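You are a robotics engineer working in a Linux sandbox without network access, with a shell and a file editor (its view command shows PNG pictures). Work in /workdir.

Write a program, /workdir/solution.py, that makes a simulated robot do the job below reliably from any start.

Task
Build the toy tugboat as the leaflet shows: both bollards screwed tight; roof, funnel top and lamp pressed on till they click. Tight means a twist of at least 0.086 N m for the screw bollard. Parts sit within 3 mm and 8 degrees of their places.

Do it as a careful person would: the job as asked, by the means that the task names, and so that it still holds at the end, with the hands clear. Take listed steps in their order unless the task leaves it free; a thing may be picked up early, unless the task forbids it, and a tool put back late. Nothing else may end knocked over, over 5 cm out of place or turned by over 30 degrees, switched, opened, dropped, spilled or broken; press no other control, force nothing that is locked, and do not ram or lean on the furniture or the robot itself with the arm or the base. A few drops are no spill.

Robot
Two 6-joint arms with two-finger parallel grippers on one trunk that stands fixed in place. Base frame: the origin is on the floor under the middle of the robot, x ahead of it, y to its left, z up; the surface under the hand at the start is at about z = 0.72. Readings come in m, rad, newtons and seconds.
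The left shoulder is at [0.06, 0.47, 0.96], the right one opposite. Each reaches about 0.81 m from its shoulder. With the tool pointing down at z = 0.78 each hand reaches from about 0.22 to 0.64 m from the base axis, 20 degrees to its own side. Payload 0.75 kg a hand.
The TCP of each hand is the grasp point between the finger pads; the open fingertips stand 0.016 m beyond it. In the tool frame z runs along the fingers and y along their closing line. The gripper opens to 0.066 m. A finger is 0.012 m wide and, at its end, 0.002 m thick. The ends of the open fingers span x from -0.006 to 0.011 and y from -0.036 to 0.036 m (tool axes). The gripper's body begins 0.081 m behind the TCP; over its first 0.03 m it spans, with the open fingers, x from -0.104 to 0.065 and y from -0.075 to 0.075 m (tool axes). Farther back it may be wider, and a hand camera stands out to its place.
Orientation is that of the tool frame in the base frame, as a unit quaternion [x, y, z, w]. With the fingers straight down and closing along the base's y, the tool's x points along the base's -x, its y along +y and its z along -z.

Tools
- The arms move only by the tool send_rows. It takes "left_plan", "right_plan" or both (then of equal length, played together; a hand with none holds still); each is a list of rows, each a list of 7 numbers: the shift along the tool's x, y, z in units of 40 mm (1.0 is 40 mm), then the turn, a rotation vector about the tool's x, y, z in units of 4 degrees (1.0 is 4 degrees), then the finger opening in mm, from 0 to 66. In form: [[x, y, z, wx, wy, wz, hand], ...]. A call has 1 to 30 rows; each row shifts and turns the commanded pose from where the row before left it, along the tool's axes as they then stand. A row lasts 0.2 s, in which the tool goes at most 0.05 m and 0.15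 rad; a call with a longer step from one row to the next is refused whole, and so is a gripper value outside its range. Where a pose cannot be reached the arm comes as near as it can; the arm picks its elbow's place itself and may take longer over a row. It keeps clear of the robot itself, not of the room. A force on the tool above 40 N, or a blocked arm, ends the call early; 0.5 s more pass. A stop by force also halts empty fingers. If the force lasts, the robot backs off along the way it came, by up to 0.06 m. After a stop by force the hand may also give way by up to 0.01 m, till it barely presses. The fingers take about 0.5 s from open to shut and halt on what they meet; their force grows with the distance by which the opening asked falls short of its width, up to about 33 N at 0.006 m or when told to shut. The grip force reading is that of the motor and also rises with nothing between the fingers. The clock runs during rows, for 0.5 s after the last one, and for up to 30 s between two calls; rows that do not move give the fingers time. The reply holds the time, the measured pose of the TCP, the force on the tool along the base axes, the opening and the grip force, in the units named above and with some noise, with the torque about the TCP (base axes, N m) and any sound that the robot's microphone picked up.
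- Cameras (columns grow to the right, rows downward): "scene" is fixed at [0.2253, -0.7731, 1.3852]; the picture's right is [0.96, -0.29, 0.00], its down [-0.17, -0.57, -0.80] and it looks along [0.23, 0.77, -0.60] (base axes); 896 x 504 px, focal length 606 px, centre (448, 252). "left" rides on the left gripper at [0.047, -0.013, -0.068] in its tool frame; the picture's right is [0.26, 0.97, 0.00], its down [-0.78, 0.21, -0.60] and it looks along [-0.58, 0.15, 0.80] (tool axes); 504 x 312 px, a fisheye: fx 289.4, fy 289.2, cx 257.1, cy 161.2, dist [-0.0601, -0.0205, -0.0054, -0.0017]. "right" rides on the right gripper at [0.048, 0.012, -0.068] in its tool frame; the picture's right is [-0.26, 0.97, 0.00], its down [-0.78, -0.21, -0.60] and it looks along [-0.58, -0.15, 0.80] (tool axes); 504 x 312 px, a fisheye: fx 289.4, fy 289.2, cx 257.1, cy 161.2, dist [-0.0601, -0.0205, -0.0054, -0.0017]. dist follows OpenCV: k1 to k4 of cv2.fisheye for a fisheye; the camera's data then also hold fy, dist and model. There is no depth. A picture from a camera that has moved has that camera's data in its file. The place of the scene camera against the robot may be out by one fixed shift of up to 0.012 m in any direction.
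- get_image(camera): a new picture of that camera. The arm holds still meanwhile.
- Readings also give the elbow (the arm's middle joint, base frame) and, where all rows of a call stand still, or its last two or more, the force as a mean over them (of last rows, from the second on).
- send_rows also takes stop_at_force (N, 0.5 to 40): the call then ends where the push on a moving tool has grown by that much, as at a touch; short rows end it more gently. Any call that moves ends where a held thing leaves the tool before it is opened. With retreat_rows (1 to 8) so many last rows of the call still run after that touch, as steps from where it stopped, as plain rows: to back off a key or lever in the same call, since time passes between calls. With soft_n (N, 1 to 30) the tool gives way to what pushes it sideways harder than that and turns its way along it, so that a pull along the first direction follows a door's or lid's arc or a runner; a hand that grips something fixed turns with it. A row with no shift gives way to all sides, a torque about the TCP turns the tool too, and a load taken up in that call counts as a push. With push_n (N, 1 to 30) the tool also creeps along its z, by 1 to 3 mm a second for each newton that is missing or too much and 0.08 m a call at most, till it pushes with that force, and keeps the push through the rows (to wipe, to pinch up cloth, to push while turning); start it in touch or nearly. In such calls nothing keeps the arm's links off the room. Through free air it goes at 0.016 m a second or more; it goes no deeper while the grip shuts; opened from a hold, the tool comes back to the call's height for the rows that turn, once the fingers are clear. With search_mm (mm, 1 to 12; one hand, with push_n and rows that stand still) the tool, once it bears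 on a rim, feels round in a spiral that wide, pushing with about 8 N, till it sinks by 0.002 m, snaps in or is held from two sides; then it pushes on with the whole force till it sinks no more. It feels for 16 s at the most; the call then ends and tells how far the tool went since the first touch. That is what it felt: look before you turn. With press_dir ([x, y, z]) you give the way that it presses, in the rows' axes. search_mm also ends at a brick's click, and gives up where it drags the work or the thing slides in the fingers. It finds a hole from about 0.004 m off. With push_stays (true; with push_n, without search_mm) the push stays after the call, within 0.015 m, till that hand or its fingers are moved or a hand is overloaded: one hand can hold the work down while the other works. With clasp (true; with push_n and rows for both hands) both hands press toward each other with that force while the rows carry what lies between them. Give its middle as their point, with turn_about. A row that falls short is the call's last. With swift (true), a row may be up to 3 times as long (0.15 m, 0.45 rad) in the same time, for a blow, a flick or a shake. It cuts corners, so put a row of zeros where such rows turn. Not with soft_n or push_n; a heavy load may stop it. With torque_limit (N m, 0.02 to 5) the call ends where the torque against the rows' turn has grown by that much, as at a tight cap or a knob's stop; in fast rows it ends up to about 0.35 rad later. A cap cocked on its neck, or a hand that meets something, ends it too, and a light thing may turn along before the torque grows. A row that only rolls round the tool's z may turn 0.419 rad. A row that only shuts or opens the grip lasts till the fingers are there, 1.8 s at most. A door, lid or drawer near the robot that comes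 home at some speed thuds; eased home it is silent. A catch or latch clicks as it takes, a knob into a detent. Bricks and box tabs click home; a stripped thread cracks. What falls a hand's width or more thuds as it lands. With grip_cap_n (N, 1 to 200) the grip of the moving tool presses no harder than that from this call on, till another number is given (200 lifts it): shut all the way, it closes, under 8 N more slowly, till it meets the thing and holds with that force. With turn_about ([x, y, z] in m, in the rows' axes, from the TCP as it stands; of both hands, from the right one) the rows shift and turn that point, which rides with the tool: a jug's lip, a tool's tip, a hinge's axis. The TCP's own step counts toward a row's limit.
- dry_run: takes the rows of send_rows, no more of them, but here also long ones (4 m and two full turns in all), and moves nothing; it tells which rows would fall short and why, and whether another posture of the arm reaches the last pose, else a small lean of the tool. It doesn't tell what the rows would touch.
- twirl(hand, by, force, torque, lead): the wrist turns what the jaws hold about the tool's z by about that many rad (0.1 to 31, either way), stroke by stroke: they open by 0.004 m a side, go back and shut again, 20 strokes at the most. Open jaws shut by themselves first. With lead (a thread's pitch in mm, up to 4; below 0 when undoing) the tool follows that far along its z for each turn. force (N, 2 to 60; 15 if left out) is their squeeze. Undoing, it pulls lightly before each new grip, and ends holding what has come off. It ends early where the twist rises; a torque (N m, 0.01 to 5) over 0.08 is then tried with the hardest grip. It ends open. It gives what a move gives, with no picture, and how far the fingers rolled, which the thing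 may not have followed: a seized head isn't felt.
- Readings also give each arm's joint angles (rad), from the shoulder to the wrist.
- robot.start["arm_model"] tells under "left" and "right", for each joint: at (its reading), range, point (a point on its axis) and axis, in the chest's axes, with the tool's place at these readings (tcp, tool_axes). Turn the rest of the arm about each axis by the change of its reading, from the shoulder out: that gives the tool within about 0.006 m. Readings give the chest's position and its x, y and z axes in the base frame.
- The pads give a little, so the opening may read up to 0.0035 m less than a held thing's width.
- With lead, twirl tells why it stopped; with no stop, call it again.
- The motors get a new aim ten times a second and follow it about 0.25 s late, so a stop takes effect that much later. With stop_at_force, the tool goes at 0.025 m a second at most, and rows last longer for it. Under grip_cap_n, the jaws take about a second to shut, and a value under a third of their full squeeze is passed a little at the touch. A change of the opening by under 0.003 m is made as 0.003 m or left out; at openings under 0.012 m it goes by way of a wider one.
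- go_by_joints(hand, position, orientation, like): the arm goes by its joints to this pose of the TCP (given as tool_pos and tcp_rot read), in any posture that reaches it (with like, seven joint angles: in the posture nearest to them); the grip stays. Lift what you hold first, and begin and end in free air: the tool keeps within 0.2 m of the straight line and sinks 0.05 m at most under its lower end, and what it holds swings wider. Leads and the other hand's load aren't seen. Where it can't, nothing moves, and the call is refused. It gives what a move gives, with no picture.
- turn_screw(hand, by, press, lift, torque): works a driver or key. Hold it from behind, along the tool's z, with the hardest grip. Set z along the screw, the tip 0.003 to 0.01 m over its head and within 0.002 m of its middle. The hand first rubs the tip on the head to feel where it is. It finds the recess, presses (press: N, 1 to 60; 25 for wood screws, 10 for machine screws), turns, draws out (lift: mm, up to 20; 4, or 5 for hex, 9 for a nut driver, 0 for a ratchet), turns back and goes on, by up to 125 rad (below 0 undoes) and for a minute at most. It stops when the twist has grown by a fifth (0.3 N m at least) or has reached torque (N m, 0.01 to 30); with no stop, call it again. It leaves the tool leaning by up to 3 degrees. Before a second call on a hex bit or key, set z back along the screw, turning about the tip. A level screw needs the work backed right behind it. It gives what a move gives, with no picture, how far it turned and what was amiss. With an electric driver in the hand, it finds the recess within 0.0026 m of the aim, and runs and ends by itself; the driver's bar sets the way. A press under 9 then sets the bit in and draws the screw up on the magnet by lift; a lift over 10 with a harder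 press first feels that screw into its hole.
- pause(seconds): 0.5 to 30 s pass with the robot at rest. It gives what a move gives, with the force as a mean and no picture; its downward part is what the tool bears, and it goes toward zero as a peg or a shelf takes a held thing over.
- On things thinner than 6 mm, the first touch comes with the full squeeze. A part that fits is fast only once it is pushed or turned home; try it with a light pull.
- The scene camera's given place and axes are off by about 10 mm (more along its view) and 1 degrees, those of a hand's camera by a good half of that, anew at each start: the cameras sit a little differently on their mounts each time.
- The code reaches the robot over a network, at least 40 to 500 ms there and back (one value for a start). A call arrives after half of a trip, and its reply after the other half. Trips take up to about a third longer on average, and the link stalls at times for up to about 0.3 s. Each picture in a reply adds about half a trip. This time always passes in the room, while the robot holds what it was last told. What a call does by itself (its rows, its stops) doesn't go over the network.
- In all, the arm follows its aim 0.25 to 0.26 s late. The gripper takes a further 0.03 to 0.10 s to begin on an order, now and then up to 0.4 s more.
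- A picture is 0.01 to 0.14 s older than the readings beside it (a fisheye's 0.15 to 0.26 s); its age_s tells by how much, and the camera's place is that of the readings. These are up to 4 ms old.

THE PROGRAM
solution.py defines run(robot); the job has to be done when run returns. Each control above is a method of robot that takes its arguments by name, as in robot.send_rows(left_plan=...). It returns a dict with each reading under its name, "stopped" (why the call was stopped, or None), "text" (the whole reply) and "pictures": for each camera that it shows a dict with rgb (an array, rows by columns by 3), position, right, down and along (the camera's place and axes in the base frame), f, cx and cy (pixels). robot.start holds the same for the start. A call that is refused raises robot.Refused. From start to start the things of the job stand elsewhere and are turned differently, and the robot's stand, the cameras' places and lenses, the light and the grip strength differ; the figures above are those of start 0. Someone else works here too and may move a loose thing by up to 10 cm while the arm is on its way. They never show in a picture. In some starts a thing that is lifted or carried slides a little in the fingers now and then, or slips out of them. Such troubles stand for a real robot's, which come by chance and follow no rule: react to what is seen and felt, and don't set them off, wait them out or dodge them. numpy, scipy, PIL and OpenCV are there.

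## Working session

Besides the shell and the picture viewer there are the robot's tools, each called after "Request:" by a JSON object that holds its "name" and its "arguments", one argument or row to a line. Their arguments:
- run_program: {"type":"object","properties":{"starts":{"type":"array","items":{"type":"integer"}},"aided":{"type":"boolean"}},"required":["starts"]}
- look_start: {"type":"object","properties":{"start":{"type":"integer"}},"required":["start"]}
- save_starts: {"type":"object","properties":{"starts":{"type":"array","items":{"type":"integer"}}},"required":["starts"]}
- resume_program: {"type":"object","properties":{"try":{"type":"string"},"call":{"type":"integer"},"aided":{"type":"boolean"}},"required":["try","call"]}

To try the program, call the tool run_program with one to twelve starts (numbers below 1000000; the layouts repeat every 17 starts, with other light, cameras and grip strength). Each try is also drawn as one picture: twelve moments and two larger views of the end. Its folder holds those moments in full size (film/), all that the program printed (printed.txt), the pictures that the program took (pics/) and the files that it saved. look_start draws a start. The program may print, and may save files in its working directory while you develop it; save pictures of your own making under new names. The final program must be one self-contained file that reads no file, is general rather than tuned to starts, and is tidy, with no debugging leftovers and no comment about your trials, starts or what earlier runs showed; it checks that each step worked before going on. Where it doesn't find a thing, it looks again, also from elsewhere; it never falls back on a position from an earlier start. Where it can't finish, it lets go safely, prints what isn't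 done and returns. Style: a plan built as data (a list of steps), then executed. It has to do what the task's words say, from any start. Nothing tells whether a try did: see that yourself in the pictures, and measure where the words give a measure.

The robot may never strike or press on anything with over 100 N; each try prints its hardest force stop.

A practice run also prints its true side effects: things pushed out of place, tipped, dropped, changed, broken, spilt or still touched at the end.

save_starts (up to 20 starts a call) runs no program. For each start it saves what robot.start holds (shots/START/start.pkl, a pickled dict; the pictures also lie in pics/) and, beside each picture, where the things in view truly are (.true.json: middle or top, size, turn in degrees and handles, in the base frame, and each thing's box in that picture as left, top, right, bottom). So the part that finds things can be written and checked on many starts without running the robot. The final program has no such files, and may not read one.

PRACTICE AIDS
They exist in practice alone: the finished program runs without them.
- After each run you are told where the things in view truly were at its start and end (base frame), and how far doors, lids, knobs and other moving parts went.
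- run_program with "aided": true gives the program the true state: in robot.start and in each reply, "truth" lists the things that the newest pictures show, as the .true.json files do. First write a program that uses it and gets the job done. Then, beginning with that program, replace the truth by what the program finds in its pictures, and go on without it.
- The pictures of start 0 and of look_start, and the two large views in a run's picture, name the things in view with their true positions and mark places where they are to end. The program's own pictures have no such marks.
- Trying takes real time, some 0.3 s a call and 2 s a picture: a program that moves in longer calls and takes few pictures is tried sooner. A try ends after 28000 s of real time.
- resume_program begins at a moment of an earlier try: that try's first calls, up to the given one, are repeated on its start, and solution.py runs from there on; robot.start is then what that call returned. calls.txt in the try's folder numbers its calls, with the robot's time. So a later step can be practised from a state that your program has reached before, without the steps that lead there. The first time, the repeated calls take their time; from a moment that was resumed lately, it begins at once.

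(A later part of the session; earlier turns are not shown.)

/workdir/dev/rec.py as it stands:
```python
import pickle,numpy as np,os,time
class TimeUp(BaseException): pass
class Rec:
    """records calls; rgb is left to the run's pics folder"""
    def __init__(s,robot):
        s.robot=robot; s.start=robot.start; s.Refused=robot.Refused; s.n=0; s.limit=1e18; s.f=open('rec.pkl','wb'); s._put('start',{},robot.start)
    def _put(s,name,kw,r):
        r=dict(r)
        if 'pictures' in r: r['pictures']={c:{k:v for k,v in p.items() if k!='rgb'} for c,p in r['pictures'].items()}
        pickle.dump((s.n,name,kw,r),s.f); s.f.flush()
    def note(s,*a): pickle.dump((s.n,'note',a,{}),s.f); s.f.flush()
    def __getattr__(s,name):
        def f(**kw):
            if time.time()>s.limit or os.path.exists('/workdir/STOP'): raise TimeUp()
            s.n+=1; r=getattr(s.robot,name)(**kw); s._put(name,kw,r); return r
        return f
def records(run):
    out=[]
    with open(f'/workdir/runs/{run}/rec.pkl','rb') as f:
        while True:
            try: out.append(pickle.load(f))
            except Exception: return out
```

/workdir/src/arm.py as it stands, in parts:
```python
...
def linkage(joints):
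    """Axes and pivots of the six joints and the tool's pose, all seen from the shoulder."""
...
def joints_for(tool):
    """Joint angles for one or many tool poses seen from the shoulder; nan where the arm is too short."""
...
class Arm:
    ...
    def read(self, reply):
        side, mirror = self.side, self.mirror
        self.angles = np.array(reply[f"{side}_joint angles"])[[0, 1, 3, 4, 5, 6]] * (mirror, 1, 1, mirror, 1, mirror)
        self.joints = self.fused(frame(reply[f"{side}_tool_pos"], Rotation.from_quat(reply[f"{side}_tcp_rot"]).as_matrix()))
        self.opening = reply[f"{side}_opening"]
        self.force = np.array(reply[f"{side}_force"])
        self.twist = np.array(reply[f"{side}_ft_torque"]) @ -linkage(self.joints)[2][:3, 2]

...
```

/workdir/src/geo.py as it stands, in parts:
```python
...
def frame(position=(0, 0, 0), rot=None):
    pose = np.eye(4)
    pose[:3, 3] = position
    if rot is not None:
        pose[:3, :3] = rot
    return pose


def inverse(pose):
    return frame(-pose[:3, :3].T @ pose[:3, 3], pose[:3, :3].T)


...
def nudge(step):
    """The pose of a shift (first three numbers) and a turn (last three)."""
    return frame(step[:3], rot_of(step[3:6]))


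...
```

```bash
cd /workdir; for s in 1 5 7 12 13 15 16; do echo "== $s"; grep "stroke\|screw \|setback" runs/027_start$s/log.txt | head -44 | cut -c1-130; done
```

```text
== 1
 154   screw left 31 0.00 [-0.1 -0.0 7.0 -0.2 -0.1 -0.3] to go 34.98
 159     stroke 30 to go 31.98 [3.8] [1.1 -2.4] 24.30 [4.5 -2.0 -0.3]
 165     stroke 30 to go 28.98 [5.4] [2.0 -0.1] 24.50 [5.6 -3.4 -0.1]
 173     stroke 30 to go 25.98 [3.1] [3.6 0.6] 24.70 [5.9 -3.8 -0.1]
 181     stroke 30 to go 22.98 [5.2] [3.6 0.4] 24.30 [4.0 -2.2 1.3]
 187     stroke 30 to go 19.98 [2.3] [4.6 -1.4] 24.50 [6.7 -3.3 -0.6]
 193     stroke 30 to go 16.98 [5.1] [4.6 -0.5] 24.90 [5.4 -2.7 0.2]
 199     stroke 30 to go 13.98 [3.7] [2.8 0.4] 24.30 [1.0 0.1 0.6]
 205     stroke 30 to go 10.98 [4.3] [2.9 0.2] 24.30 [4.3 -2.1 -0.6]
 211     stroke 30 to go 7.98 [5.2] [3.3 -0.3] 24.70 [4.2 -2.9 0.0]
 217     stroke 30 to go 4.98 [3.3] [3.8 1.1] 24.70 [5.5 -3.1 -0.3]
 224     stroke 21 to go 2.88 [6.3 3.3] [4.7 1.5] 24.30 [1.0 -0.7 1.0]
 231     stroke 3 to go 2.58 [7.2 5.8 4.7] [1.3 1.6] 24.30 [-3.0 3.9 -0.3]
 242     stroke 18 to go 0.78 [3895.6 2630.0 1455.7 293.0 158.9 231.2] [4.6 3.1] 24.50 [-6.2 5.4 11.1]
 251     stroke 3 to go 0.48 [6.7 5.4 7.5] [1.1 4.4] 24.10 [-8.1 6.3 12.2]
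 262     stroke 18 to go -1.32 [4922.8 4962.7 625.1 292.8 250.8 202.0] [5.1 3.6] 24.50 [-0.6 1.6 0.7]
 270     stroke 3 to go -1.62 [4.4 1.6 4.6] [1.2 3.9] 24.30 [-6.4 7.3 12.1]
 280     stroke 15 to go -3.12 [5.6 3.7 2.3 6.9 12.2] [4.0 5.9] 23.80 [-0.9 2.2 0.3]
 287     stroke 1 to go -3.22 [13.7] [1.8 3.8] 24.30 [-6.7 4.0 11.7]
 293     stroke 1 to go -3.32 [14.6] [1.9 2.6] 24.30 [-5.5 3.2 10.9]
 327   screw right 32 10.00 [0.9 0.4 6.9 0.1 -0.3 0.3] to go 34.59
 333     stroke 31 to go 31.49 [3.3] [0.8 2.4] 24.50 [-4.6 -5.1 -0.3]
 340     stroke 31 to go 28.39 [2.3] [0.3 2.3] 24.50 [-3.8 -4.3 0.9]
 347     stroke 31 to go 25.29 [4.1] [2.0 0.6] 24.50 [-6.7 -6.3 2.0]
 354     stroke 31 to go 22.19 [2.3] [1.0 0.6] 24.70 [-3.2 -3.7 -0.1]
 361     stroke 31 to go 19.09 [3.6] [1.1 0.4] 24.90 [-6.5 -6.6 1.5]
 368     stroke 31 to go 15.99 [3.3] [1.5 0.7] 24.90 [-5.4 -5.1 2.0]
 375     stroke 31 to go 12.89 [4.9] [1.6 0.0] 24.90 [-5.7 -6.8 1.2]
 382     stroke 31 to go 9.79 [0.8] [1.2 -0.6] 24.70 [-4.0 -3.8 0.5]
 389     stroke 31 to go 6.69 [2.0] [1.5 -0.6] 24.50 [-5.5 -4.4 -0.4]
 396     stroke 31 to go 3.59 [5.1] [1.0 0.7] 24.30 [-4.6 -5.2 0.5]
 411     stroke 31 to go 0.49 [7.5 1.1 4.7 -1.1 -0.8 2.3 0.2 0.1 -2.5 -0.5] [2.2 -0.5] 24.30 [-4.9 -5.4 0.1]
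 427     stroke 31 to go -2.61 [1.8 2.6 -1.3 1.3 5.8 1.0 2.2 1.1 7.3 3.8 2.3] [1.4 -0.5] 24.30 [-5.9 -5.6 -0.7]
 443     stroke 31 to go -5.71 [4.0 1.4 -0.3 2.1 1.2 3.9 1.2 8.0 9.1 -3.0 -1.2] [1.2 -1.2] 24.30 [-5.9 -3.9 0.5]
 450     stroke 6 to go -6.31 [7.9 22.5] [0.9 -0.8] 24.30 [4.5 3.5 -0.6]
 455     stroke 1 to go -6.41 [26.7] [0.4 -1.6] 24.30 [5.8 4.2 -1.5]
== 5
 211   screw right 28 10.00 [0.4 0.2 7.5 1.0 -0.1 0.1] to go 37.68
 218     stroke 27 to go 34.98 [1.0] [0.6 0.6] 24.80 [-4.4 -5.0 0.4]
 223     stroke 27 to go 32.28 [2.1] [2.2 -0.5] 24.80 [-4.8 -5.8 1.0]
 228     stroke 27 to go 29.58 [7.6] [3.6 0.7] 24.40 [-2.3 -2.9 -1.2]
 233     stroke 27 to go 26.88 [7.4] [4.4 0.8] 24.40 [-2.5 -2.9 0.6]
 238     stroke 27 to go 24.18 [2.4] [3.6 -1.5] 24.40 [-3.6 -4.5 -2.0]
 243     stroke 27 to go 21.48 [0.6] [3.0 -2.0] 24.40 [-5.8 -3.2 0.8]
 248     stroke 27 to go 18.78 [3.9] [3.4 1.2] 24.40 [-3.7 -4.8 0.2]
 253     stroke 27 to go 16.08 [-0.1] [3.8 1.1] 24.80 [-3.4 -4.2 0.4]
 258     stroke 27 to go 13.38 [2.0] [3.6 1.1] 24.80 [-3.2 -2.4 -1.9]
 263     stroke 27 to go 10.68 [-0.1] [3.1 0.2] 24.40 [-3.9 -2.5 0.7]
 268     stroke 27 to go 7.98 [5.4] [3.3 1.5] 24.40 [-2.9 -2.3 -0.7]
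 273     stroke 27 to go 5.28 [7.9] [3.0 -0.4] 24.40 [-2.5 -1.3 -0.5]
 280     stroke 27 to go 2.58 [1.6 2.1 8.5] [3.0 0.3] 24.40 [-3.7 -2.0 -1.3]
 295     stroke 27 to go -0.12 [6.8 4.2 3.5 6.6 0.6 0.3 4.1 1.3 9.6] [3.1 -2.1] 24.80 [-2.9 -3.7 -1.2]
 302     stroke 6 to go -0.72 [9.4 24.3] [5.4 -6.4] 24.40 [5.6 7.0 -4.1]
 308     stroke 1 to go -0.82 [29.6] [1.5 -5.0] 24.40 [6.9 7.2 -3.7]
 358   screw right 32 10.00 [0.9 0.3 6.6 0.4 0.1 -0.1] to go 32.93
 365     stroke 31 to go 29.83 [1.4] [1.4 0.5] 24.40 [5.3 3.0 -1.0]
 372     stroke 31 to go 26.73 [1.8] [1.1 -0.2] 24.40 [4.3 1.9 0.0]
 379     stroke 31 to go 23.63 [7.9] [1.1 -0.5] 24.40 [2.9 -0.4 0.1]
 386     stroke 31 to go 20.53 [3.6] [1.1 -0.7] 24.40 [3.5 0.4 0.1]
 393     stroke 31 to go 17.43 [8.9] [0.5 -0.6] 24.80 [4.5 1.2 -1.1]
 400     stroke 31 to go 14.33 [2.6] [0.5 0.2] 24.80 [5.0 1.2 0.3]
 407     stroke 31 to go 11.23 [4.7] [1.9 -0.4] 24.40 [3.9 0.6 0.2]
 414     stroke 31 to go 8.13 [9.1] [2.5 -0.4] 24.40 [3.1 2.0 0.0]
 422     stroke 31 to go 5.03 [1.9] [3.5 -0.6] 24.40 [5.2 2.3 -0.4]
 433     stroke 31 to go 1.93 [-2611.2 1677.1 10655.7 423.3 165.8 116.9] [4.0 -0.6] 24.80 [4.7 2.9 -0.6]
 449     stroke 31 to go -1.17 [8.7 2.0 3.5 1.7 2.1 3.1 7.2 5.8 3.0 8.2 4.3] [4.0 -0.9] 24.40 [3.7 1.3 -0.7]
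 463     stroke 27 to go -3.87 [6.7 1.4 8.5 6.6 7.0 4.7 4.0 8.9 2.9] [4.0 -0.6] 24.80 [5.3 2.2 0.4]
 470     stroke 3 to go -4.17 [-0.3 4.6 4.1] [2.5 0.3] 24.40 [-6.2 -6.6 3.0]
 479     stroke 15 to go -5.67 [2.9 -0.6 6.4 5.4 15.8] [3.6 -0.2] 24.40 [-3.8 -3.6 1.3]
 484     stroke 1 to go -5.77 [17.6] [2.5 0.6] 24.40 [-7.9 -7.4 4.6]
== 7
 179   screw right 28 15.00 [-0.3 -0.1 7.4 0.4 -0.0 0.3] to go 37.19
 179 !! setback aft bollard the right arm cannot follow its line
 184   screw right 28 20.00 [-0.5 -0.2 7.3 0.4 0.2 0.0] to go 36.68
 191     stroke 27 to go 33.98 [10.7] [0.8 -1.4] 24.80 [-2.7 -6.0 -0.9]
 196     stroke 27 to go 31.28 [1.2] [1.2 -0.1] 24.60 [-4.2 -7.5 2.5]
 201     stroke 27 to go 28.58 [2.7] [0.8 -1.2] 24.40 [-2.3 -5.0 0.5]
 206     stroke 27 to go 25.88 [6.8] [1.0 -3.0] 24.40 [-1.2 -3.4 1.2]
 213     stroke 27 to go 23.18 [-1.7] [2.7 -6.0] 24.40 [-1.6 -3.4 -0.6]
 219     stroke 27 to go 20.48 [-1.3] [3.4 -8.0] 24.60 [-3.7 -7.2 -1.7]
 224     stroke 27 to go 17.78 [2.8] [1.4 -2.6] 24.80 [-3.3 -5.1 0.3]
 229     stroke 27 to go 15.08 [11.1] [0.7 -1.9] 24.60 [-2.7 -5.8 0.8]
 234     stroke 27 to go 12.38 [2.3] [2.2 -3.7] 24.40 [-5.2 -7.9 1.1]
 239     stroke 27 to go 9.68 [-7.5] [0.9 -2.8] 24.40 [-4.2 -7.0 0.3]
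 244     stroke 27 to go 6.98 [7.7] [1.0 -0.5] 24.60 [-0.1 1.0 6.2]
 249     stroke 27 to go 4.28 [4.8] [1.2 -1.2] 24.60 [-2.8 -6.5 0.1]
 260     stroke 27 to go 1.58 [3.7 0.1 -0.8 7.8 4.7 1.2 4.4] [1.0 -1.3] 24.80 [-0.9 -1.9 1.9]
 273     stroke 27 to go -1.12 [-1.3 -1.8 1.7 4.1 -1.1 -0.8 0.2 2.4 8.9] [4.0 -7.1] 24.40 [-5.0 -8.8 -1.1]
 278     stroke 3 to go -1.42 [31.1] [0.9 -1.1] 24.40 [2.8 0.8 1.4]
 283     stroke 1 to go -1.52 [12.7] [0.9 -1.4] 24.80 [4.1 1.4 0.9]
 288     stroke 1 to go -1.62 [18.6] [1.3 -1.4] 24.80 [3.1 1.0 0.4]
 340   screw right 32 5.00 [-0.4 -0.3 7.0 0.2 0.1 15.2] to go 34.99
 346     stroke 31 to go 31.89 [5.9] [0.1 0.3] 24.80 [2.8 3.7 -1.0]
 355     stroke 31 to go 28.79 [3.8] [1.8 0.3] 24.80 [3.9 2.7 0.0]
 364     stroke 31 to go 25.69 [3.4] [2.7 0.9] 24.80 [2.8 3.1 -0.1]
 373     stroke 31 to go 22.59 [4.3] [3.9 1.3] 24.80 [3.4 3.8 0.0]
 382     stroke 31 to go 19.49 [2.0] [4.8 0.6] 24.60 [6.1 4.2 -2.4]
 391     stroke 31 to go 16.39 [6.0] [6.3 2.0] 24.60 [2.5 1.2 1.5]
 400     stroke 31 to go 13.29 [6.5] [7.3 2.6] 24.40 [3.1 1.3 1.5]
 409     stroke 31 to go 10.19 [6.0] [7.7 3.3] 24.40 [3.6 1.7 1.0]
 418     stroke 31 to go 7.09 [7.7] [8.3 3.6] 24.40 [2.9 3.1 1.6]
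 427     stroke 31 to go 3.99 [6.7] [8.9 3.8] 24.40 [3.5 1.4 -0.1]
 435     stroke 8 to go 3.19 [5.4] [8.4 5.6] 24.40 [0.7 1.2 -3.4]
 442     stroke 1 to go 3.09 [10.3] [10.5 3.5] 24.00 [-1.1 0.7 -2.6]
 449     stroke 3 to go 2.79 [11.3] [8.5 6.8] 24.40 [-0.7 0.3 0.6]
 456     stroke 1 to go 2.69 [5.6] [11.1 4.0] 24.20 [-1.2 0.9 1.0]
 462 !! setback fore bollard the bollard did not come tight
 483 !! setback fore bollard the bollard is not where it was
 529 !! setback fore bollard the bollard is not where it was
== 12
  66 !! setback aft ballast weight the left arm was stopped: stopped in row 9 (left hand): the held thing left the tool; the comma
 197   screw left 21 25.00 [0.5 1.7 7.3 0.6 -0.4 0.2] to go 36.88
 205     stroke 20 to go 34.88 [8.9] [0.7 0.9] 24.50 [-4.1 2.4 2.2]
 212     stroke 20 to go 32.88 [6.2] [1.7 -5.1] 24.50 [-4.5 2.4 1.0]
 219     stroke 20 to go 30.88 [1.4] [2.3 -4.3] 24.80 [-4.6 1.3 -0.1]
 226     stroke 20 to go 28.88 [0.6] [3.6 -8.6] 24.50 [-5.0 2.1 0.8]
 231     stroke 20 to go 26.88 [4.5] [3.1 -3.7] 24.50 [-4.5 2.0 0.1]
 238     stroke 20 to go 24.88 [0.1] [4.4 -8.1] 24.10 [-5.3 2.7 -0.3]
 245     stroke 20 to go 22.88 [-1.5] [5.1 -2.0] 24.10 [-3.9 1.3 0.8]
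 251     stroke 20 to go 20.88 [4.0] [5.3 -10.1] 24.10 [-4.3 1.2 -1.1]
 258     stroke 20 to go 18.88 [-6.4] [5.7 -6.0] 24.10 [-3.8 1.5 0.5]
 264     stroke 20 to go 16.88 [-0.8] [5.1 -6.1] 24.10 [-4.8 1.6 0.5]
 271     stroke 20 to go 14.88 [2.0] [4.9 -10.1] 24.10 [-3.5 1.6 -0.1]
 278     stroke 20 to go 12.88 [-0.4] [5.1 -10.0] 24.10 [-2.6 0.8 -0.7]
 285     stroke 20 to go 10.88 [-3.1] [5.2 -8.9] 24.10 [-2.7 -0.5 0.5]
 292     stroke 20 to go 8.88 [-3.1] [5.8 -8.9] 24.10 [-3.0 0.6 -0.5]
 299     stroke 20 to go 6.88 [-3.3] [5.6 -8.8] 24.10 [-2.9 -0.2 0.6]
 306     stroke 20 to go 4.88 [-1.2] [5.6 -8.4] 24.10 [-3.1 2.0 0.3]
 314     stroke 20 to go 2.88 [2.3 5.4] [4.7 -8.3] 24.50 [-4.4 1.1 0.6]
 326     stroke 18 to go 1.08 [-1082.2 3944.3 -999.9 -145.6 -109.5 -350.4] [4.6 -7.6] 24.10 [-2.7 1.7 0.3]
 335     stroke 3 to go 0.78 [2.2 2.6 2.8] [1.5 -7.5] 24.50 [7.0 -5.9 -4.5]
 345     stroke 12 to go -0.42 [-1.0 -1.8 5.4 24.1] [2.2 -7.5] 24.10 [-4.8 3.2 2.3]
 352     stroke 1 to go -0.52 [17.9] [1.9 -7.0] 24.10 [7.5 -5.5 -2.3]
 402   screw right 27 20.00 [1.6 -1.1 -0.8 0.5 0.2 -0.0] to go 0.00
 415     stroke 26 to go -2.60 [1.0 -0.2 -0.3 0.9 -2.7 1.6 1.2 0.2 -3.5] [2.5 -1.8] 24.10 [-1.2 -1.8 -2.2]
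 428     stroke 26 to go -5.20 [-0.2 -3.8 1.3 0.6 -7.8 -8.8 -4.7 3.1 7.9] [4.3 0.3] 24.10 [-0.8 -1.5 -1.2]
 439     stroke 18 to go -7.00 [2794.3 -1553.1 -1170.0 27.8 -90.2 -492.7] [4.2 -3.2] 24.10 [-1.9 -1.7 -0.6]
 447     stroke 3 to go -7.30 [0.3 8.7 3.1] [2.0 -2.9] 24.80 [5.7 1.7 -1.1]
 459     stroke 24 to go -9.70 [0.9 -2.8 2.1 -1.1 -2.1 -4.6 -0.3 -0.3] [4.5 -2.2] 24.10 [-1.2 -1.8 -0.6]
 466     stroke 3 to go -10.00 [0.9 0.4 0.7] [1.3 -1.3] 24.80 [5.5 3.1 -0.2]
 476     stroke 18 to go -11.80 [4355.4 876.0 17.3 110.4 -128.6 -264.0] [4.6 -4.4] 24.10 [-2.9 -3.4 0.0]
 483     stroke 3 to go -12.10 [0.1 0.0 -1.6] [2.1 -3.3] 24.80 [6.1 3.7 -3.1]
 494     stroke 21 to go -14.20 [-1.6 1.8 0.0 -5.7 -2.6 1.2 -3.1] [4.2 -2.0] 24.10 [-0.3 -1.2 0.2]
 497 !! setback fore bollard the bollard did not come tight
 528   screw right 26 15.00 [0.0 0.9 3.3 0.7 0.9 0.2] to go 16.80
 536     stroke 25 to go 14.30 [11.1] [3.7 -4.7] 24.50 [-4.2 -4.8 -1.7]
 542     stroke 25 to go 11.80 [2.4] [3.1 -5.7] 24.50 [-1.8 -2.6 -2.5]
 549     stroke 25 to go 9.30 [8.1] [4.1 -7.1] 24.80 [-4.4 -5.1 -2.7]
 554     stroke 25 to go 6.80 [9.9] [2.0 -3.1] 24.50 [-1.5 -2.9 -1.9]
 559     stroke 25 to go 4.30 [5.0] [2.5 -5.8] 24.50 [-1.2 -3.0 -2.1]
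 569     stroke 25 to go 1.80 [-592.9 4518.3 -854.5 -161.9 112.7 500.6] [2.2 2.1] 24.50 [1.9 0.3 1.7]
 582     stroke 25 to go -0.70 [5.7 1.0 7.5 0.3 -3.9 -0.9 0.2 -1.8 4.8] [4.5 -8.3] 24.50 [-4.0 -5.4 -2.4]
 595     stroke 25 to go -3.20 [1.8 0.7 2.8 1.5 5.2 3.5 5.5 1.1 5.9] [5.3 -6.9] 24.50 [-4.7 -5.3 -1.4]
 608     stroke 25 to go -5.70 [0.0 -1.2 -1.8 -1.0 -2.9 3.2 -2.4 -4.8 12.3] [0.8 -1.5] 24.50 [-0.6 -0.8 0.8]
== 13
  93 !! setback fore ballast weight the left arm was stopped: stopped in row 4 (left hand): the held thing left the tool; the comm
 174   screw left 32 10.00 [0.2 -0.0 7.7 0.6 -0.4 75.4] to go 38.87
 179     stroke 31 to go 35.77 [-1.2] [0.7 1.1] 24.40 [3.6 -2.4 0.4]
 186     stroke 31 to go 32.67 [9.1] [1.0 0.4] 24.40 [2.6 -1.9 1.5]
 193     stroke 31 to go 29.57 [5.8] [1.5 -1.1] 24.40 [4.7 -3.6 -0.5]
 200     stroke 31 to go 26.47 [7.2] [4.2 0.1] 24.40 [2.8 -1.0 0.0]
 207     stroke 31 to go 23.37 [1.0] [3.8 1.0] 24.40 [1.7 -1.3 0.3]
 216     stroke 31 to go 20.27 [8.3] [2.1 1.4] 24.60 [1.8 -2.0 0.4]
 223     stroke 31 to go 17.17 [5.2] [1.7 0.7] 24.60 [3.2 -3.0 1.0]
 230     stroke 31 to go 14.07 [4.3] [2.5 0.6] 24.60 [2.6 -2.6 -0.6]
 237     stroke 31 to go 10.97 [9.2] [2.8 -0.4] 24.60 [3.2 -2.6 0.0]
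 244     stroke 31 to go 7.87 [8.3] [2.0 0.3] 24.60 [3.7 -3.9 0.2]
 251     stroke 31 to go 4.77 [4.8] [1.7 0.6] 24.40 [3.5 -2.3 0.2]
 262     stroke 31 to go 1.67 [-1952.2 4773.6 8157.3 144.7 51.9 198.2] [2.6 0.9] 24.40 [4.1 -2.8 0.8]
 270     stroke 9 to go 0.77 [6.1 -2.8 21.2] [1.7 0.5] 24.40 [-4.8 5.3 5.3]
 275     stroke 1 to go 0.67 [25.3] [1.1 -0.3] 24.60 [-2.6 1.9 0.8]
 307   screw right 32 5.00 [0.3 -0.3 6.8 -0.4 0.1 -0.1] to go 34.38
 316     stroke 31 to go 31.28 [2.9] [0.7 0.9] 24.40 [2.5 2.9 0.8]
 323     stroke 31 to go 28.18 [2.5] [1.4 -0.8] 24.40 [2.8 1.4 0.5]
 330     stroke 31 to go 25.08 [6.7] [1.6 -1.8] 24.40 [3.3 2.6 0.4]
 337     stroke 31 to go 21.98 [7.6] [3.3 -0.5] 24.40 [1.4 0.8 -0.6]
 346     stroke 31 to go 18.88 [0.4] [2.1 1.2] 24.40 [4.9 4.6 0.1]
 354     stroke 31 to go 15.78 [6.5] [2.6 0.3] 24.40 [1.9 0.9 0.6]
 363     stroke 31 to go 12.68 [1.8] [1.4 -0.6] 24.40 [3.6 3.2 0.0]
 370     stroke 31 to go 9.58 [2.8] [3.7 -0.3] 24.40 [3.7 4.6 -0.1]
 379     stroke 31 to go 6.48 [1.9] [3.5 -0.5] 24.40 [4.8 3.9 0.1]
 388     stroke 31 to go 3.38 [12.0] [3.5 -0.6] 24.40 [2.6 1.1 -0.6]
 401     stroke 18 to go 1.58 [5984.3 3794.2 5714.7 206.4 378.6 385.7] [4.5 1.7] 24.40 [-0.3 -2.3 -1.8]
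 409     stroke 3 to go 1.28 [2.2 5.2 4.5] [3.5 1.0] 24.60 [-3.3 -3.9 -0.4]
 417     stroke 6 to go 0.68 [8.7 3.5] [4.2 0.2] 24.40 [-3.8 -5.0 -0.6]
 425     stroke 3 to go 0.38 [8.5 5.0 5.4] [4.0 0.2] 24.60 [-2.6 -3.4 -1.0]
 432     stroke 3 to go 0.08 [2.7] [4.3 1.4] 24.40 [-2.3 -2.8 -0.4]
 439     stroke 2 to go -0.12 [7.5 6.0] [4.2 -0.7] 24.60 [-2.1 -3.5 -0.4]
 445     stroke 3 to go -0.42 [7.3] [4.1 -0.4] 24.40 [-2.6 -5.1 -1.9]
 454     stroke 3 to go -0.72 [1.4 5.9 8.0] [3.3 -0.1] 24.60 [-1.5 -2.9 0.4]
 461     stroke 6 to go -1.32 [5.4 6.0] [4.3 -1.0] 24.60 [-2.3 -5.0 0.0]
 468     stroke 3 to go -1.62 [6.0 3.0 4.0] [3.4 -0.8] 24.60 [-1.9 -6.2 0.7]
 473     stroke 3 to go -1.92 [7.1] [4.1 -0.8] 24.40 [-2.0 -3.8 -0.8]
 480     stroke 3 to go -2.22 [1.6 6.3 6.2] [3.4 -0.7] 24.40 [-3.2 -4.2 -0.4]
 486     stroke 6 to go -2.82 [4.0 15.9] [3.7 -1.0] 24.60 [-2.6 -5.5 0.6]
 491     stroke 1 to go -2.92 [19.7] [2.9 -0.9] 24.60 [-2.8 -2.0 0.1]
 497 !! setback fore bollard the bollard is not right down
 504   screw right 32 5.00 [-0.4 -3.0 -0.2 -0.5 -0.1 -0.2] to go 0.00
 509     stroke 3 to go -0.30 [25.7] [2.1 0.5] 24.40 [-2.0 -2.4 0.6]
== 15
 156   screw left 32 10.00 [-0.4 -0.1 7.6 -0.3 0.1 0.2] to go 38.11
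 163     stroke 31 to go 35.01 [-0.1] [0.9 -2.2] 24.40 [3.4 -4.5 -1.9]
 170     stroke 31 to go 31.91 [4.4] [1.2 -1.3] 24.40 [4.8 -3.5 0.1]
 179     stroke 31 to go 28.81 [5.7] [1.5 -1.6] 24.40 [2.0 -3.0 0.7]
 187     stroke 31 to go 25.71 [2.5] [2.9 -1.1] 24.60 [3.4 -3.7 -0.7]
 195     stroke 31 to go 22.61 [6.4] [2.6 -1.7] 24.60 [3.7 -2.8 -0.7]
 202     stroke 31 to go 19.51 [2.7] [1.1 -2.1] 24.60 [4.7 -3.1 0.3]
 210     stroke 31 to go 16.41 [4.8] [3.2 -2.4] 24.60 [3.4 -3.0 0.3]
 218     stroke 31 to go 13.31 [3.0] [2.1 -1.5] 24.60 [2.0 -0.8 1.2]
 226     stroke 31 to go 10.21 [10.7] [2.5 -3.6] 24.40 [2.9 -2.0 0.0]
 233     stroke 31 to go 7.11 [12.6] [1.1 -2.2] 24.40 [2.1 -1.0 -0.6]
 240     stroke 31 to go 4.01 [8.0] [1.2 -2.2] 24.40 [3.9 -2.2 0.5]
 254     stroke 31 to go 0.91 [3.8 1.0 1.4 9.2 1.4 -0.7 3.6 5.2 5.8] [2.8 -2.7] 24.40 [2.2 -4.8 -1.8]
 266     stroke 21 to go -1.19 [2.8 2.9 3.2 2.6 4.4 1.1 20.1] [1.7 -1.6] 24.60 [4.5 -4.0 -0.6]
 271     stroke 1 to go -1.29 [17.8] [0.4 -1.6] 24.90 [-4.2 4.0 4.4]
 303   screw right 32 0.00 [0.1 -0.2 6.6 -0.0 -0.0 -16.1] to go 33.27
 310     stroke 31 to go 30.17 [3.3] [1.8 0.8] 24.60 [2.8 2.5 -2.9]
 317     stroke 31 to go 27.07 [2.1] [1.8 -0.7] 24.60 [3.4 4.5 -0.6]
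 324     stroke 31 to go 23.97 [5.2] [2.7 -0.2] 24.60 [0.7 1.9 0.1]
 332     stroke 31 to go 20.87 [6.1] [3.4 1.3] 24.40 [1.9 2.6 0.5]
 339     stroke 31 to go 17.77 [3.0] [5.1 0.7] 24.40 [1.8 2.5 0.4]
 347     stroke 31 to go 14.67 [2.9] [5.1 1.2] 24.40 [1.7 0.7 -1.4]
 356     stroke 31 to go 11.57 [12.0] [6.5 1.2] 24.40 [-0.4 -0.5 0.7]
 365     stroke 31 to go 8.47 [13.1] [5.6 1.8] 24.40 [-1.3 -1.3 -0.2]
 373     stroke 31 to go 5.37 [11.8] [7.4 2.2] 24.40 [-2.3 -3.2 1.0]
 380     stroke 22 to go 3.17 [10.3] [7.6 4.1] 24.40 [0.1 0.4 0.1]
 388     stroke 3 to go 2.87 [-1.0 0.7 -1.3] [4.2 4.7] 24.40 [0.5 -2.0 0.4]
 393 !! setback fore bollard the right arm was stopped: stopped in row 1 (right hand): the held thing left the tool; the commanded
 401   screw right 32 0.00 [1.0 1.5 0.7 -0.1 0.0 0.4] to go 3.33
 418     stroke 31 to go 0.23 [3.3 8.3 5.0 4.1 2.5 1.1 4.7 5.9 1.9 3.2 2.1] [1.4 0.0] 24.60 [3.8 4.9 -4.1]
 434     stroke 31 to go -2.87 [4.3 4.5 5.2 -0.4 2.9 2.1 5.9 3.9 3.2 4.8 2.9] [1.3 1.9] 24.60 [-1.5 1.1 4.5]
 443     stroke 12 to go -4.07 [1.0 2.1 4.9 21.9] [2.1 1.0] 24.90 [-4.0 -2.9 1.7]
 448     stroke 1 to go -4.17 [21.1] [1.8 0.9] 24.60 [-4.0 -3.6 0.3]
== 16
 153   screw left 31 0.00 [0.0 -0.1 7.3 0.3 -0.6 -0.2] to go 36.60
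 158     stroke 30 to go 33.60 [8.0] [1.4 -0.1] 24.40 [4.0 -3.0 -1.2]
 164     stroke 30 to go 30.60 [7.9] [2.9 1.1] 24.60 [5.2 -3.2 0.2]
 170     stroke 30 to go 27.60 [5.1] [3.2 1.5] 24.60 [0.3 -0.1 -0.3]
 176     stroke 30 to go 24.60 [4.0] [3.8 1.7] 24.40 [4.9 -3.2 0.0]
 183     stroke 30 to go 21.60 [4.0] [2.4 1.4] 24.40 [-0.3 0.1 0.1]
 189     stroke 30 to go 18.60 [2.0] [3.1 0.3] 24.80 [5.2 -2.2 0.1]
 195     stroke 30 to go 15.60 [3.0] [3.1 -0.1] 24.40 [5.7 -3.1 0.2]
 201     stroke 30 to go 12.60 [5.0] [3.3 -0.1] 24.40 [4.2 -3.4 -0.1]
 209     stroke 30 to go 9.60 [4.0] [3.4 0.2] 24.80 [0.8 1.3 -3.2]
 217     stroke 30 to go 6.60 [6.0] [2.6 0.6] 24.40 [3.5 -2.1 0.1]
 224     stroke 30 to go 3.60 [5.0] [2.2 0.3] 24.60 [1.0 0.3 -0.2]
 237     stroke 22 to go 1.40 [4.9 3.0 3.9 4.1 3.0 5.0 5.0] [4.5 4.6] 24.60 [-2.7 3.7 3.5]
 245     stroke 3 to go 1.10 [4.1 3.1 4.0] [2.3 5.9] 23.90 [-11.7 9.7 13.7]
 258     stroke 21 to go -1.00 [5.1 3.8 4.7 4.0 4.1 5.9 10.0] [4.1 6.1] 23.70 [-6.8 7.3 0.6]
 266     stroke 3 to go -1.30 [-1.9 3.0 2.0] [3.0 3.9] 24.40 [-3.9 3.7 -3.5]
 272 !! setback aft bollard the bollard did not come tight
 279   screw left 32 10.00 [-0.2 0.6 0.7 0.1 0.2 0.4] to go 3.77
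 287     stroke 12 to go 2.57 [1.3 7.4 13.1] [2.4 -0.8] 24.40 [1.9 -0.7 -1.2]
 295     stroke 2 to go 2.37 [8.6 16.4] [3.0 2.1] 24.40 [-4.7 1.0 3.5]
 336   screw right 32 5.00 [1.4 1.5 7.2 0.4 0.6 -43.8] to go 36.17
 343     stroke 31 to go 33.07 [6.9] [0.4 -0.9] 24.40 [-6.0 -5.7 0.4]
 350     stroke 31 to go 29.97 [1.9] [0.4 0.8] 24.40 [-6.5 -4.9 1.9]
 359     stroke 31 to go 26.87 [4.3] [1.2 -3.1] 24.40 [-5.8 -5.9 0.0]
 368     stroke 31 to go 23.77 [1.7] [0.9 -3.6] 24.40 [-4.1 -3.7 0.4]
 376     stroke 31 to go 20.67 [4.0] [0.2 -1.9] 24.40 [-5.5 -3.8 0.8]
 384     stroke 31 to go 17.57 [5.1] [2.1 -6.0] 24.10 [-5.1 -3.6 -3.2]
 393     stroke 31 to go 14.47 [8.4] [1.5 -5.2] 24.10 [-3.9 -1.5 -0.4]
 402     stroke 31 to go 11.37 [3.6] [1.9 -5.6] 24.10 [-4.9 -2.4 -3.6]
 411     stroke 31 to go 8.27 [3.2] [0.9 -4.4] 24.10 [-3.4 -1.8 -2.6]
 420     stroke 31 to go 5.17 [6.0] [1.7 -4.7] 24.10 [-5.6 -3.7 0.2]
 432     stroke 31 to go 2.07 [7.2 5.7 3.7 4.0 -2.5] [1.1 -1.9] 24.40 [-5.8 -2.7 0.2]
 449     stroke 31 to go -1.03 [2.4 8.8 2.3 5.9 3.8 4.8 3.6 6.7 0.6 4.6 9.5] [1.0 -4.2] 24.40 [-1.7 -0.7 -0.7]
 456     stroke 6 to go -1.63 [3.4 17.5] [1.4 -1.2] 24.60 [2.5 4.2 -0.4]
 463     stroke 1 to go -1.73 [22.5] [0.5 -5.0] 24.40 [6.7 8.1 -0.9]
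```

```bash
cd /workdir/dev; cat > t25.py <<'E'
from harness import *
from rec import records
import glob
class L: pass
def trace(run,lo,hi,hyp):
    run=os.path.basename(sorted(glob.glob(f'/workdir/runs/{run}'))[0]); R=records(run); link=L(); link.reply=R[0][3]
    arms={s:Arm(link,s) for s in('right','left')}; T={s:linkage(a.joints)[2] for s,a in arms.items()}; out=[]
    for n,name,kw,r in R[1:]:
        if n>hi: break
        if name=='go_by_joints': s=kw['hand']; T[s]=inverse(arms[s].shoulder)@frame(kw['position'],Rotation.from_quat(kw['orientation']).as_matrix())
        elif name=='send_rows':
            s='left' if 'left_plan' in kw else 'right'
            for row in kw[s+'_plan']:
                v=np.r_[np.array(row[:3])*0.04,np.radians(row[3:6])*4]
                T[s]=T[s]@(hyp(v) if n>=lo else nudge(v))
        else: continue
        a=arms[s]; a.read(r)
        if r['stopped']: T[s]=linkage(a.joints)[2]
        if n>=lo: out.append((n,len(kw.get(s+'_plan',[])),(linkage(a.joints)[2][:3,3]-T[s][:3,3])/MM,a.joints-joints_for(T[s]),a.opening,a.force,r,kw))
    return out
if __name__=='__main__':
  for n,k,d,lag,op,F,r,kw in trace(sys.argv[1],int(sys.argv[2]),int(sys.argv[3]),nudge):
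    print(n,k,np.round(d,1),np.round(lag*1e3,0),round(op*1e3,1),F,[k for k in r if not k.startswith(('left','right','chest','pictures','text','truth','clock','stopped'))])
E
python3 t25.py 027_start7 341 430
```

```text
341 6 [-5.   3.5 -5. ] [14.  7.  7. -5. -4. 12.] 35.6 [1.1 0.6 0.9] []
342 5 [-6.   2.1 -6.5] [13.  9. 10. -7. -3. 15.] 35.6 [-0.1 -0.2  0.5] []
343 5 [-5.5  2.6 -6.4] [13.  7. 12. -6. -9. 16.] 35.6 [0.4 0.2 0.5] []
344 1 [-5.5  2.4 -6.8] [ 13.   8.  13.  -6. -10.  17.] 24.8 [0.4 1.3 2.7] []
345 30 [ -8.6   1.7 -15.8] [ 16.  28.  11. -10.  -7.  10.] 24.8 [2.1 1.5 0.5] []
346 1 [ -8.6   1.7 -15.8] [13. 27. 12. -4. -8.  5.] 24.8 [ 2.8  3.7 -1. ] []
347 2 [ -8.6  -1.5 -13.8] [ 8. 18. 20. -5. -8. 13.] 24.8 [1.8 0.6 2.1] []
348 1 [ -8.7  -0.6 -13.5] [  8.  18.  20.   0. -10.  13.] 34.8 [ 1.3  0.9 -0.2] []
349 30 [ -7.4  -2.7 -16. ] [ 5. 27. 13. -2. -4. 22.] 34.8 [ 2.7  2.6 -0.9] []
350 3 [ -8.   -2.6 -16.5] [ 7. 28. 13. -5. -2. 22.] 34.8 [ 2.3  2.4 -0.4] []
351 5 [ -8.5  -2.5 -16.5] [ 7. 26. 18. -4. -7. 17.] 34.8 [ 2.   1.1 -1.7] []
352 5 [ -8.4  -2.9 -16.1] [ 7. 25. 18. -7. -6. 19.] 34.8 [ 1.7  0.4 -1. ] []
353 1 [ -8.5  -2.9 -15.8] [ 7. 24. 18. -7. -4. 19.] 24.8 [1.  0.5 0.4] []
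354 30 [-11.    1.2 -16.1] [14. 23. 21. -2. -9.  6.] 24.8 [ 4.2  2.2 -0.1] []
355 1 [-11.1   1.2 -16. ] [ 15.  21.  24.  -3. -14.   2.] 24.8 [3.9 2.7 0. ] []
356 2 [ -9.   -1.5 -13.9] [  9.  16.  26.  -5. -15.  14.] 24.8 [ 3.2  2.7 -0.8] []
357 1 [ -9.9  -1.9 -13.9] [  9.  15.  26.  -6. -11.  15.] 34.8 [ 0.8  0.8 -0.6] []
358 30 [ -9.6  -4.4 -16. ] [  5.  19.  29.  -4. -12.  26.] 34.8 [ 2.8  1.  -1. ] []
359 3 [ -8.9  -4.7 -15.5] [ 4. 20. 25. -6. -7. 26.] 34.8 [ 3.7  2.1 -1.5] []
360 5 [-10.4  -5.1 -15.7] [  6.  16.  33.  -8. -12.  20.] 34.8 [ 1.7  0.8 -1.6] []
361 5 [-10.3  -5.  -15.5] [  7.  16.  32. -11. -11.  21.] 34.8 [ 1.5  1.5 -2.2] []
362 1 [-10.7  -5.1 -15.3] [  7.  16.  32. -10.  -8.  21.] 24.8 [ 0.6 -0.1 -0.5] []
363 30 [-12.5   0.7 -14.6] [ 16.  14.  31.  -5. -13.   5.] 24.8 [2.8 1.9 0.1] []
364 1 [-12.4   0.7 -14.7] [ 16.  12.  35.  -5. -20.   7.] 24.8 [ 2.8  3.1 -0.1] []
365 2 [ -9.9  -1.7 -13.6] [  9.  11.  33.  -4. -21.  15.] 24.8 [ 4.2  2.8 -0.7] []
366 1 [-10.6  -2.3 -13.4] [  9.   9.  36.  -5. -20.  15.] 34.8 [ 2.8  2.2 -1.7] []
367 30 [-10.5  -5.5 -14.9] [  2.  14.  34.   2. -11.  21.] 34.8 [ 3.2  2.5 -0.4] []
368 3 [-11.2  -5.1 -14.5] [  7.  11.  38.  -8. -13.  26.] 34.8 [ 3.2  1.7 -1.5] []
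369 5 [-11.9  -5.3 -14.6] [  7.  10.  40.  -6. -14.  23.] 34.8 [ 1.8  1.1 -1.2] []
370 5 [-11.8  -5.8 -14.8] [  6.  10.  41.  -8. -13.  20.] 34.8 [ 2.   1.  -0.6] []
371 1 [-12.8  -5.7 -14.3] [ 7.  9. 41. -6. -8. 24.] 24.8 [ 1.3  0.3 -0.1] []
372 30 [-13.    0.9 -12.9] [ 16.   7.  39.  -3. -20.   6.] 24.8 [2.2 0.8 1.2] []
373 1 [-13.    0.8 -12.9] [ 16.   6.  39.  -4. -21.  12.] 24.8 [3.4 3.8 0. ] []
374 2 [-10.3  -1.8 -12.5] [  9.   7.  37.  -4. -23.  14.] 24.8 [ 6.3  3.1 -0.1] []
375 1 [-12.4  -2.9 -13.8] [  9.   5.  45.  -3. -25.  13.] 34.8 [ 2.1  1.1 -1.7] []
376 30 [-11.4  -6.5 -14.5] [  4.  10.  40.  -7. -12.  31.] 34.8 [ 2.6  1.8 -1.4] []
377 3 [-11.7  -5.8 -14.1] [  5.   9.  40.  -4. -12.  26.] 34.8 [ 2.5  1.9 -2. ] []
378 5 [-12.7  -6.1 -14.2] [ 6.  9. 40. -6. -8. 22.] 34.8 [ 2.5  0.6 -1.4] []
379 5 [-13.1  -6.  -14.3] [  6.   5.  48.  -6. -17.  22.] 34.8 [ 3.1  2.5 -0.9] []
380 1 [-14.   -6.4 -14.6] [  7.   4.  51.  -7. -17.  24.] 24.6 [1.2 1.6 0.2] []
381 30 [-12.4  -0.6 -11.9] [ 13.   4.  40.  -4. -20.   8.] 24.6 [4.  2.5 0.2] []
382 1 [-12.6  -0.6 -11.8] [ 13.   0.  47.  -3. -28.   3.] 24.6 [ 6.1  4.2 -2.4] []
383 2 [-10.   -0.9 -11.1] [ 10.   4.  37.  -4. -24.  16.] 24.6 [ 7.5  5.  -1.7] []
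384 1 [-13.5  -2.3 -12.9] [ 10.   3.  46.   0. -22.  14.] 34.8 [ 3.4  2.5 -1.9] []
385 30 [-12.6  -6.9 -14.4] [  4.   6.  47.  -4. -17.  27.] 34.8 [ 3.3  2.  -1.5] []
386 3 [-12.6  -7.  -14.2] [  3.   3.  51.  -4. -22.  29.] 34.8 [ 3.4  2.2 -0.3] []
387 5 [-14.4  -7.8 -14.2] [  5.   3.  51.  -6. -12.  21.] 34.8 [ 1.   0.3 -1.8] []
388 5 [-13.2  -7.  -14. ] [  5.   2.  52.  -8. -20.  20.] 34.8 [ 3.3  2.6 -0.8] []
389 1 [-14.5  -7.2 -13.8] [  7.   1.  53.  -8. -15.  23.] 24.8 [ 3.2  1.5 -0.8] []
390 30 [-12.7  -2.5 -10.3] [ 10.  -4.  49.  -5. -24.   1.] 24.6 [3.1 0.9 1.8] []
391 1 [-12.8  -2.6 -10.3] [ 10.  -5.  50.  -3. -25.   5.] 24.6 [2.5 1.2 1.5] []
392 2 [ -9.8  -1.1 -11.8] [  9.   4.  39.  -3. -30.  17.] 24.6 [ 7.8  4.4 -2.4] []
393 1 [-13.7  -3.1 -13.2] [ 10.   3.  48.  -3. -22.  17.] 34.8 [ 3.9  1.7 -2.1] []
394 30 [-13.2  -6.8 -13.6] [  3.   2.  50.  -0. -18.  25.] 34.8 [ 3.3  2.  -1.5] []
395 3 [-13.4  -6.8 -13.6] [  4.   4.  48.  -2. -14.  26.] 34.8 [ 3.5  2.1 -1.3] []
396 5 [-14.5  -7.5 -13.9] [  5.  -1.  57.  -5. -20.  20.] 34.8 [ 2.3  1.6 -1.4] []
397 5 [-14.8  -7.7 -13.7] [  6.  -1.  57.  -7. -17.  21.] 34.8 [ 0.7  0.1 -1.2] []
398 1 [-15.1  -7.7 -13.6] [  6.  -1.  56.  -6. -16.  20.] 24.6 [ 0.7 -0.2  0. ] []
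399 30 [-13.9  -2.8  -9.7] [  8.  -7.  52.   2. -21.   4.] 24.6 [ 3.2  2.9 -0.3] []
400 1 [-13.9  -2.8  -9.7] [  8.  -6.  51.   2. -20.  -1.] 24.4 [3.1 1.3 1.5] []
401 2 [-10.4  -0.8 -10.9] [ 11.  -1.  45.  -2. -35.  14.] 24.4 [ 8.3  5.5 -2.6] []
402 1 [-14.3  -3.2 -12.3] [ 10.  -4.  56.  -2. -31.  14.] 36.0 [ 3.7  4.2 -1.2] []
403 30 [-14.4  -8.3 -13.3] [  3.  -4.  61.  -3. -23.  24.] 35.6 [ 2.9  2.3 -0.9] []
404 3 [-14.7  -7.7 -13.2] [  5.  -2.  57.  -4. -18.  30.] 35.6 [ 2.3  1.9 -1.5] []
405 5 [-15.4  -8.1 -13. ] [  5.  -4.  59.  -4. -16.  20.] 35.6 [ 3.   1.6 -1.3] []
406 5 [-15.7  -8.3 -13.1] [  6.  -4.  60.  -6. -16.  20.] 35.6 [ 1.1  1.  -1.5] []
407 1 [-15.9  -8.6 -13. ] [  5.  -5.  61.  -7. -16.  21.] 24.4 [ 2.2 -0.3  0.2] []
408 30 [-14.2  -3.   -9. ] [ 10. -12.  59.  -1. -28.   3.] 24.4 [4.  2.6 0. ] []
409 1 [-14.3  -3.   -9. ] [ 10. -13.  61.  -1. -31.  -4.] 24.4 [3.6 1.7 1. ] []
410 2 [-11.5  -1.3 -10.2] [ 10.  -6.  52.  -1. -38.  15.] 24.4 [ 9.2  6.7 -4.6] []
411 1 [-15.3  -3.3 -11.5] [ 11.  -8.  61.  -2. -32.  16.] 35.6 [ 3.2  2.1 -1.7] []
412 30 [-14.5  -8.5 -13.2] [  3.  -3.  60.  -4. -21.  31.] 35.4 [ 3.1  3.2 -1.5] []
413 3 [-14.6  -8.7 -12.4] [  2.  -7.  64.  -2. -24.  25.] 35.4 [ 3.6  1.8 -0.4] []
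414 5 [-15.7  -9.3 -13. ] [  2.  -7.  65.  -3. -21.  17.] 35.4 [ 1.7  1.1 -0.4] []
415 5 [-15.6  -9.3 -12.6] [  4.  -9.  66.  -7. -22.  20.] 35.6 [ 2.   0.9 -0.8] []
416 1 [-16.8  -9.6 -13.1] [  4.  -9.  69.  -6. -21.  21.] 24.4 [2.3 0.1 0.1] []
417 30 [-15.   -3.2  -8.6] [ 11. -17.  66.  -4. -34.  -1.] 24.4 [3.5 2.  1. ] []
418 1 [-14.9  -3.3  -8.8] [  8. -15.  63.   3. -31.  -4.] 24.4 [2.9 3.1 1.6] []
419 2 [-11.5  -1.1 -10.2] [ 11.  -6.  52.  -2. -39.  20.] 24.4 [ 9.6  7.6 -4.1] []
420 1 [-15.4  -3.4 -11.5] [ 11. -10.  65.  -3. -36.  14.] 36.0 [ 5.2  4.3 -2.7] []
421 30 [-15.4  -9.2 -12.8] [  3.  -7.  65.  -3. -22.  28.] 35.2 [ 3.2  2.3 -1.1] []
422 3 [-15.3  -9.3 -12.2] [  2.  -9.  67.  -2. -24.  23.] 35.2 [ 2.5  3.  -2.9] []
423 5 [-17.5  -8.5 -12.4] [  6. -13.  73.  -3. -25.  24.] 35.2 [ 1.9  0.4 -0.5] []
424 5 [-17.2  -8.7 -12.7] [  6. -12.  73.  -5. -27.  20.] 35.6 [ 2.4  2.2 -0.6] []
425 1 [-17.7  -9.3 -13.1] [  5. -12.  75.  -4. -26.  20.] 24.4 [3.  2.1 0.5] []
426 30 [-15.5  -3.4  -8.5] [ 10. -17.  65.  -1. -29.   2.] 24.4 [3.3 3.4 1.6] []
427 2 [-15.4  -3.5  -8.5] [ 10. -16.  64.  -1. -29.  -5.] 24.4 [ 3.5  1.4 -0.1] []
428 2 [-12.3  -1.3  -9.7] [ 11. -10.  58.   1. -42.  14.] 24.4 [ 9.7  6.7 -4.2] []
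429 1 [-15.9  -3.6 -10. ] [ 10. -16.  70.   1. -39.  14.] 36.4 [ 5.5  4.1 -1.2] []
430 30 [-15.9 -10.6 -12.6] [  1. -13.  75.  -4. -30.  26.] 35.2 [ 2.4  1.4 -1.4] []
```

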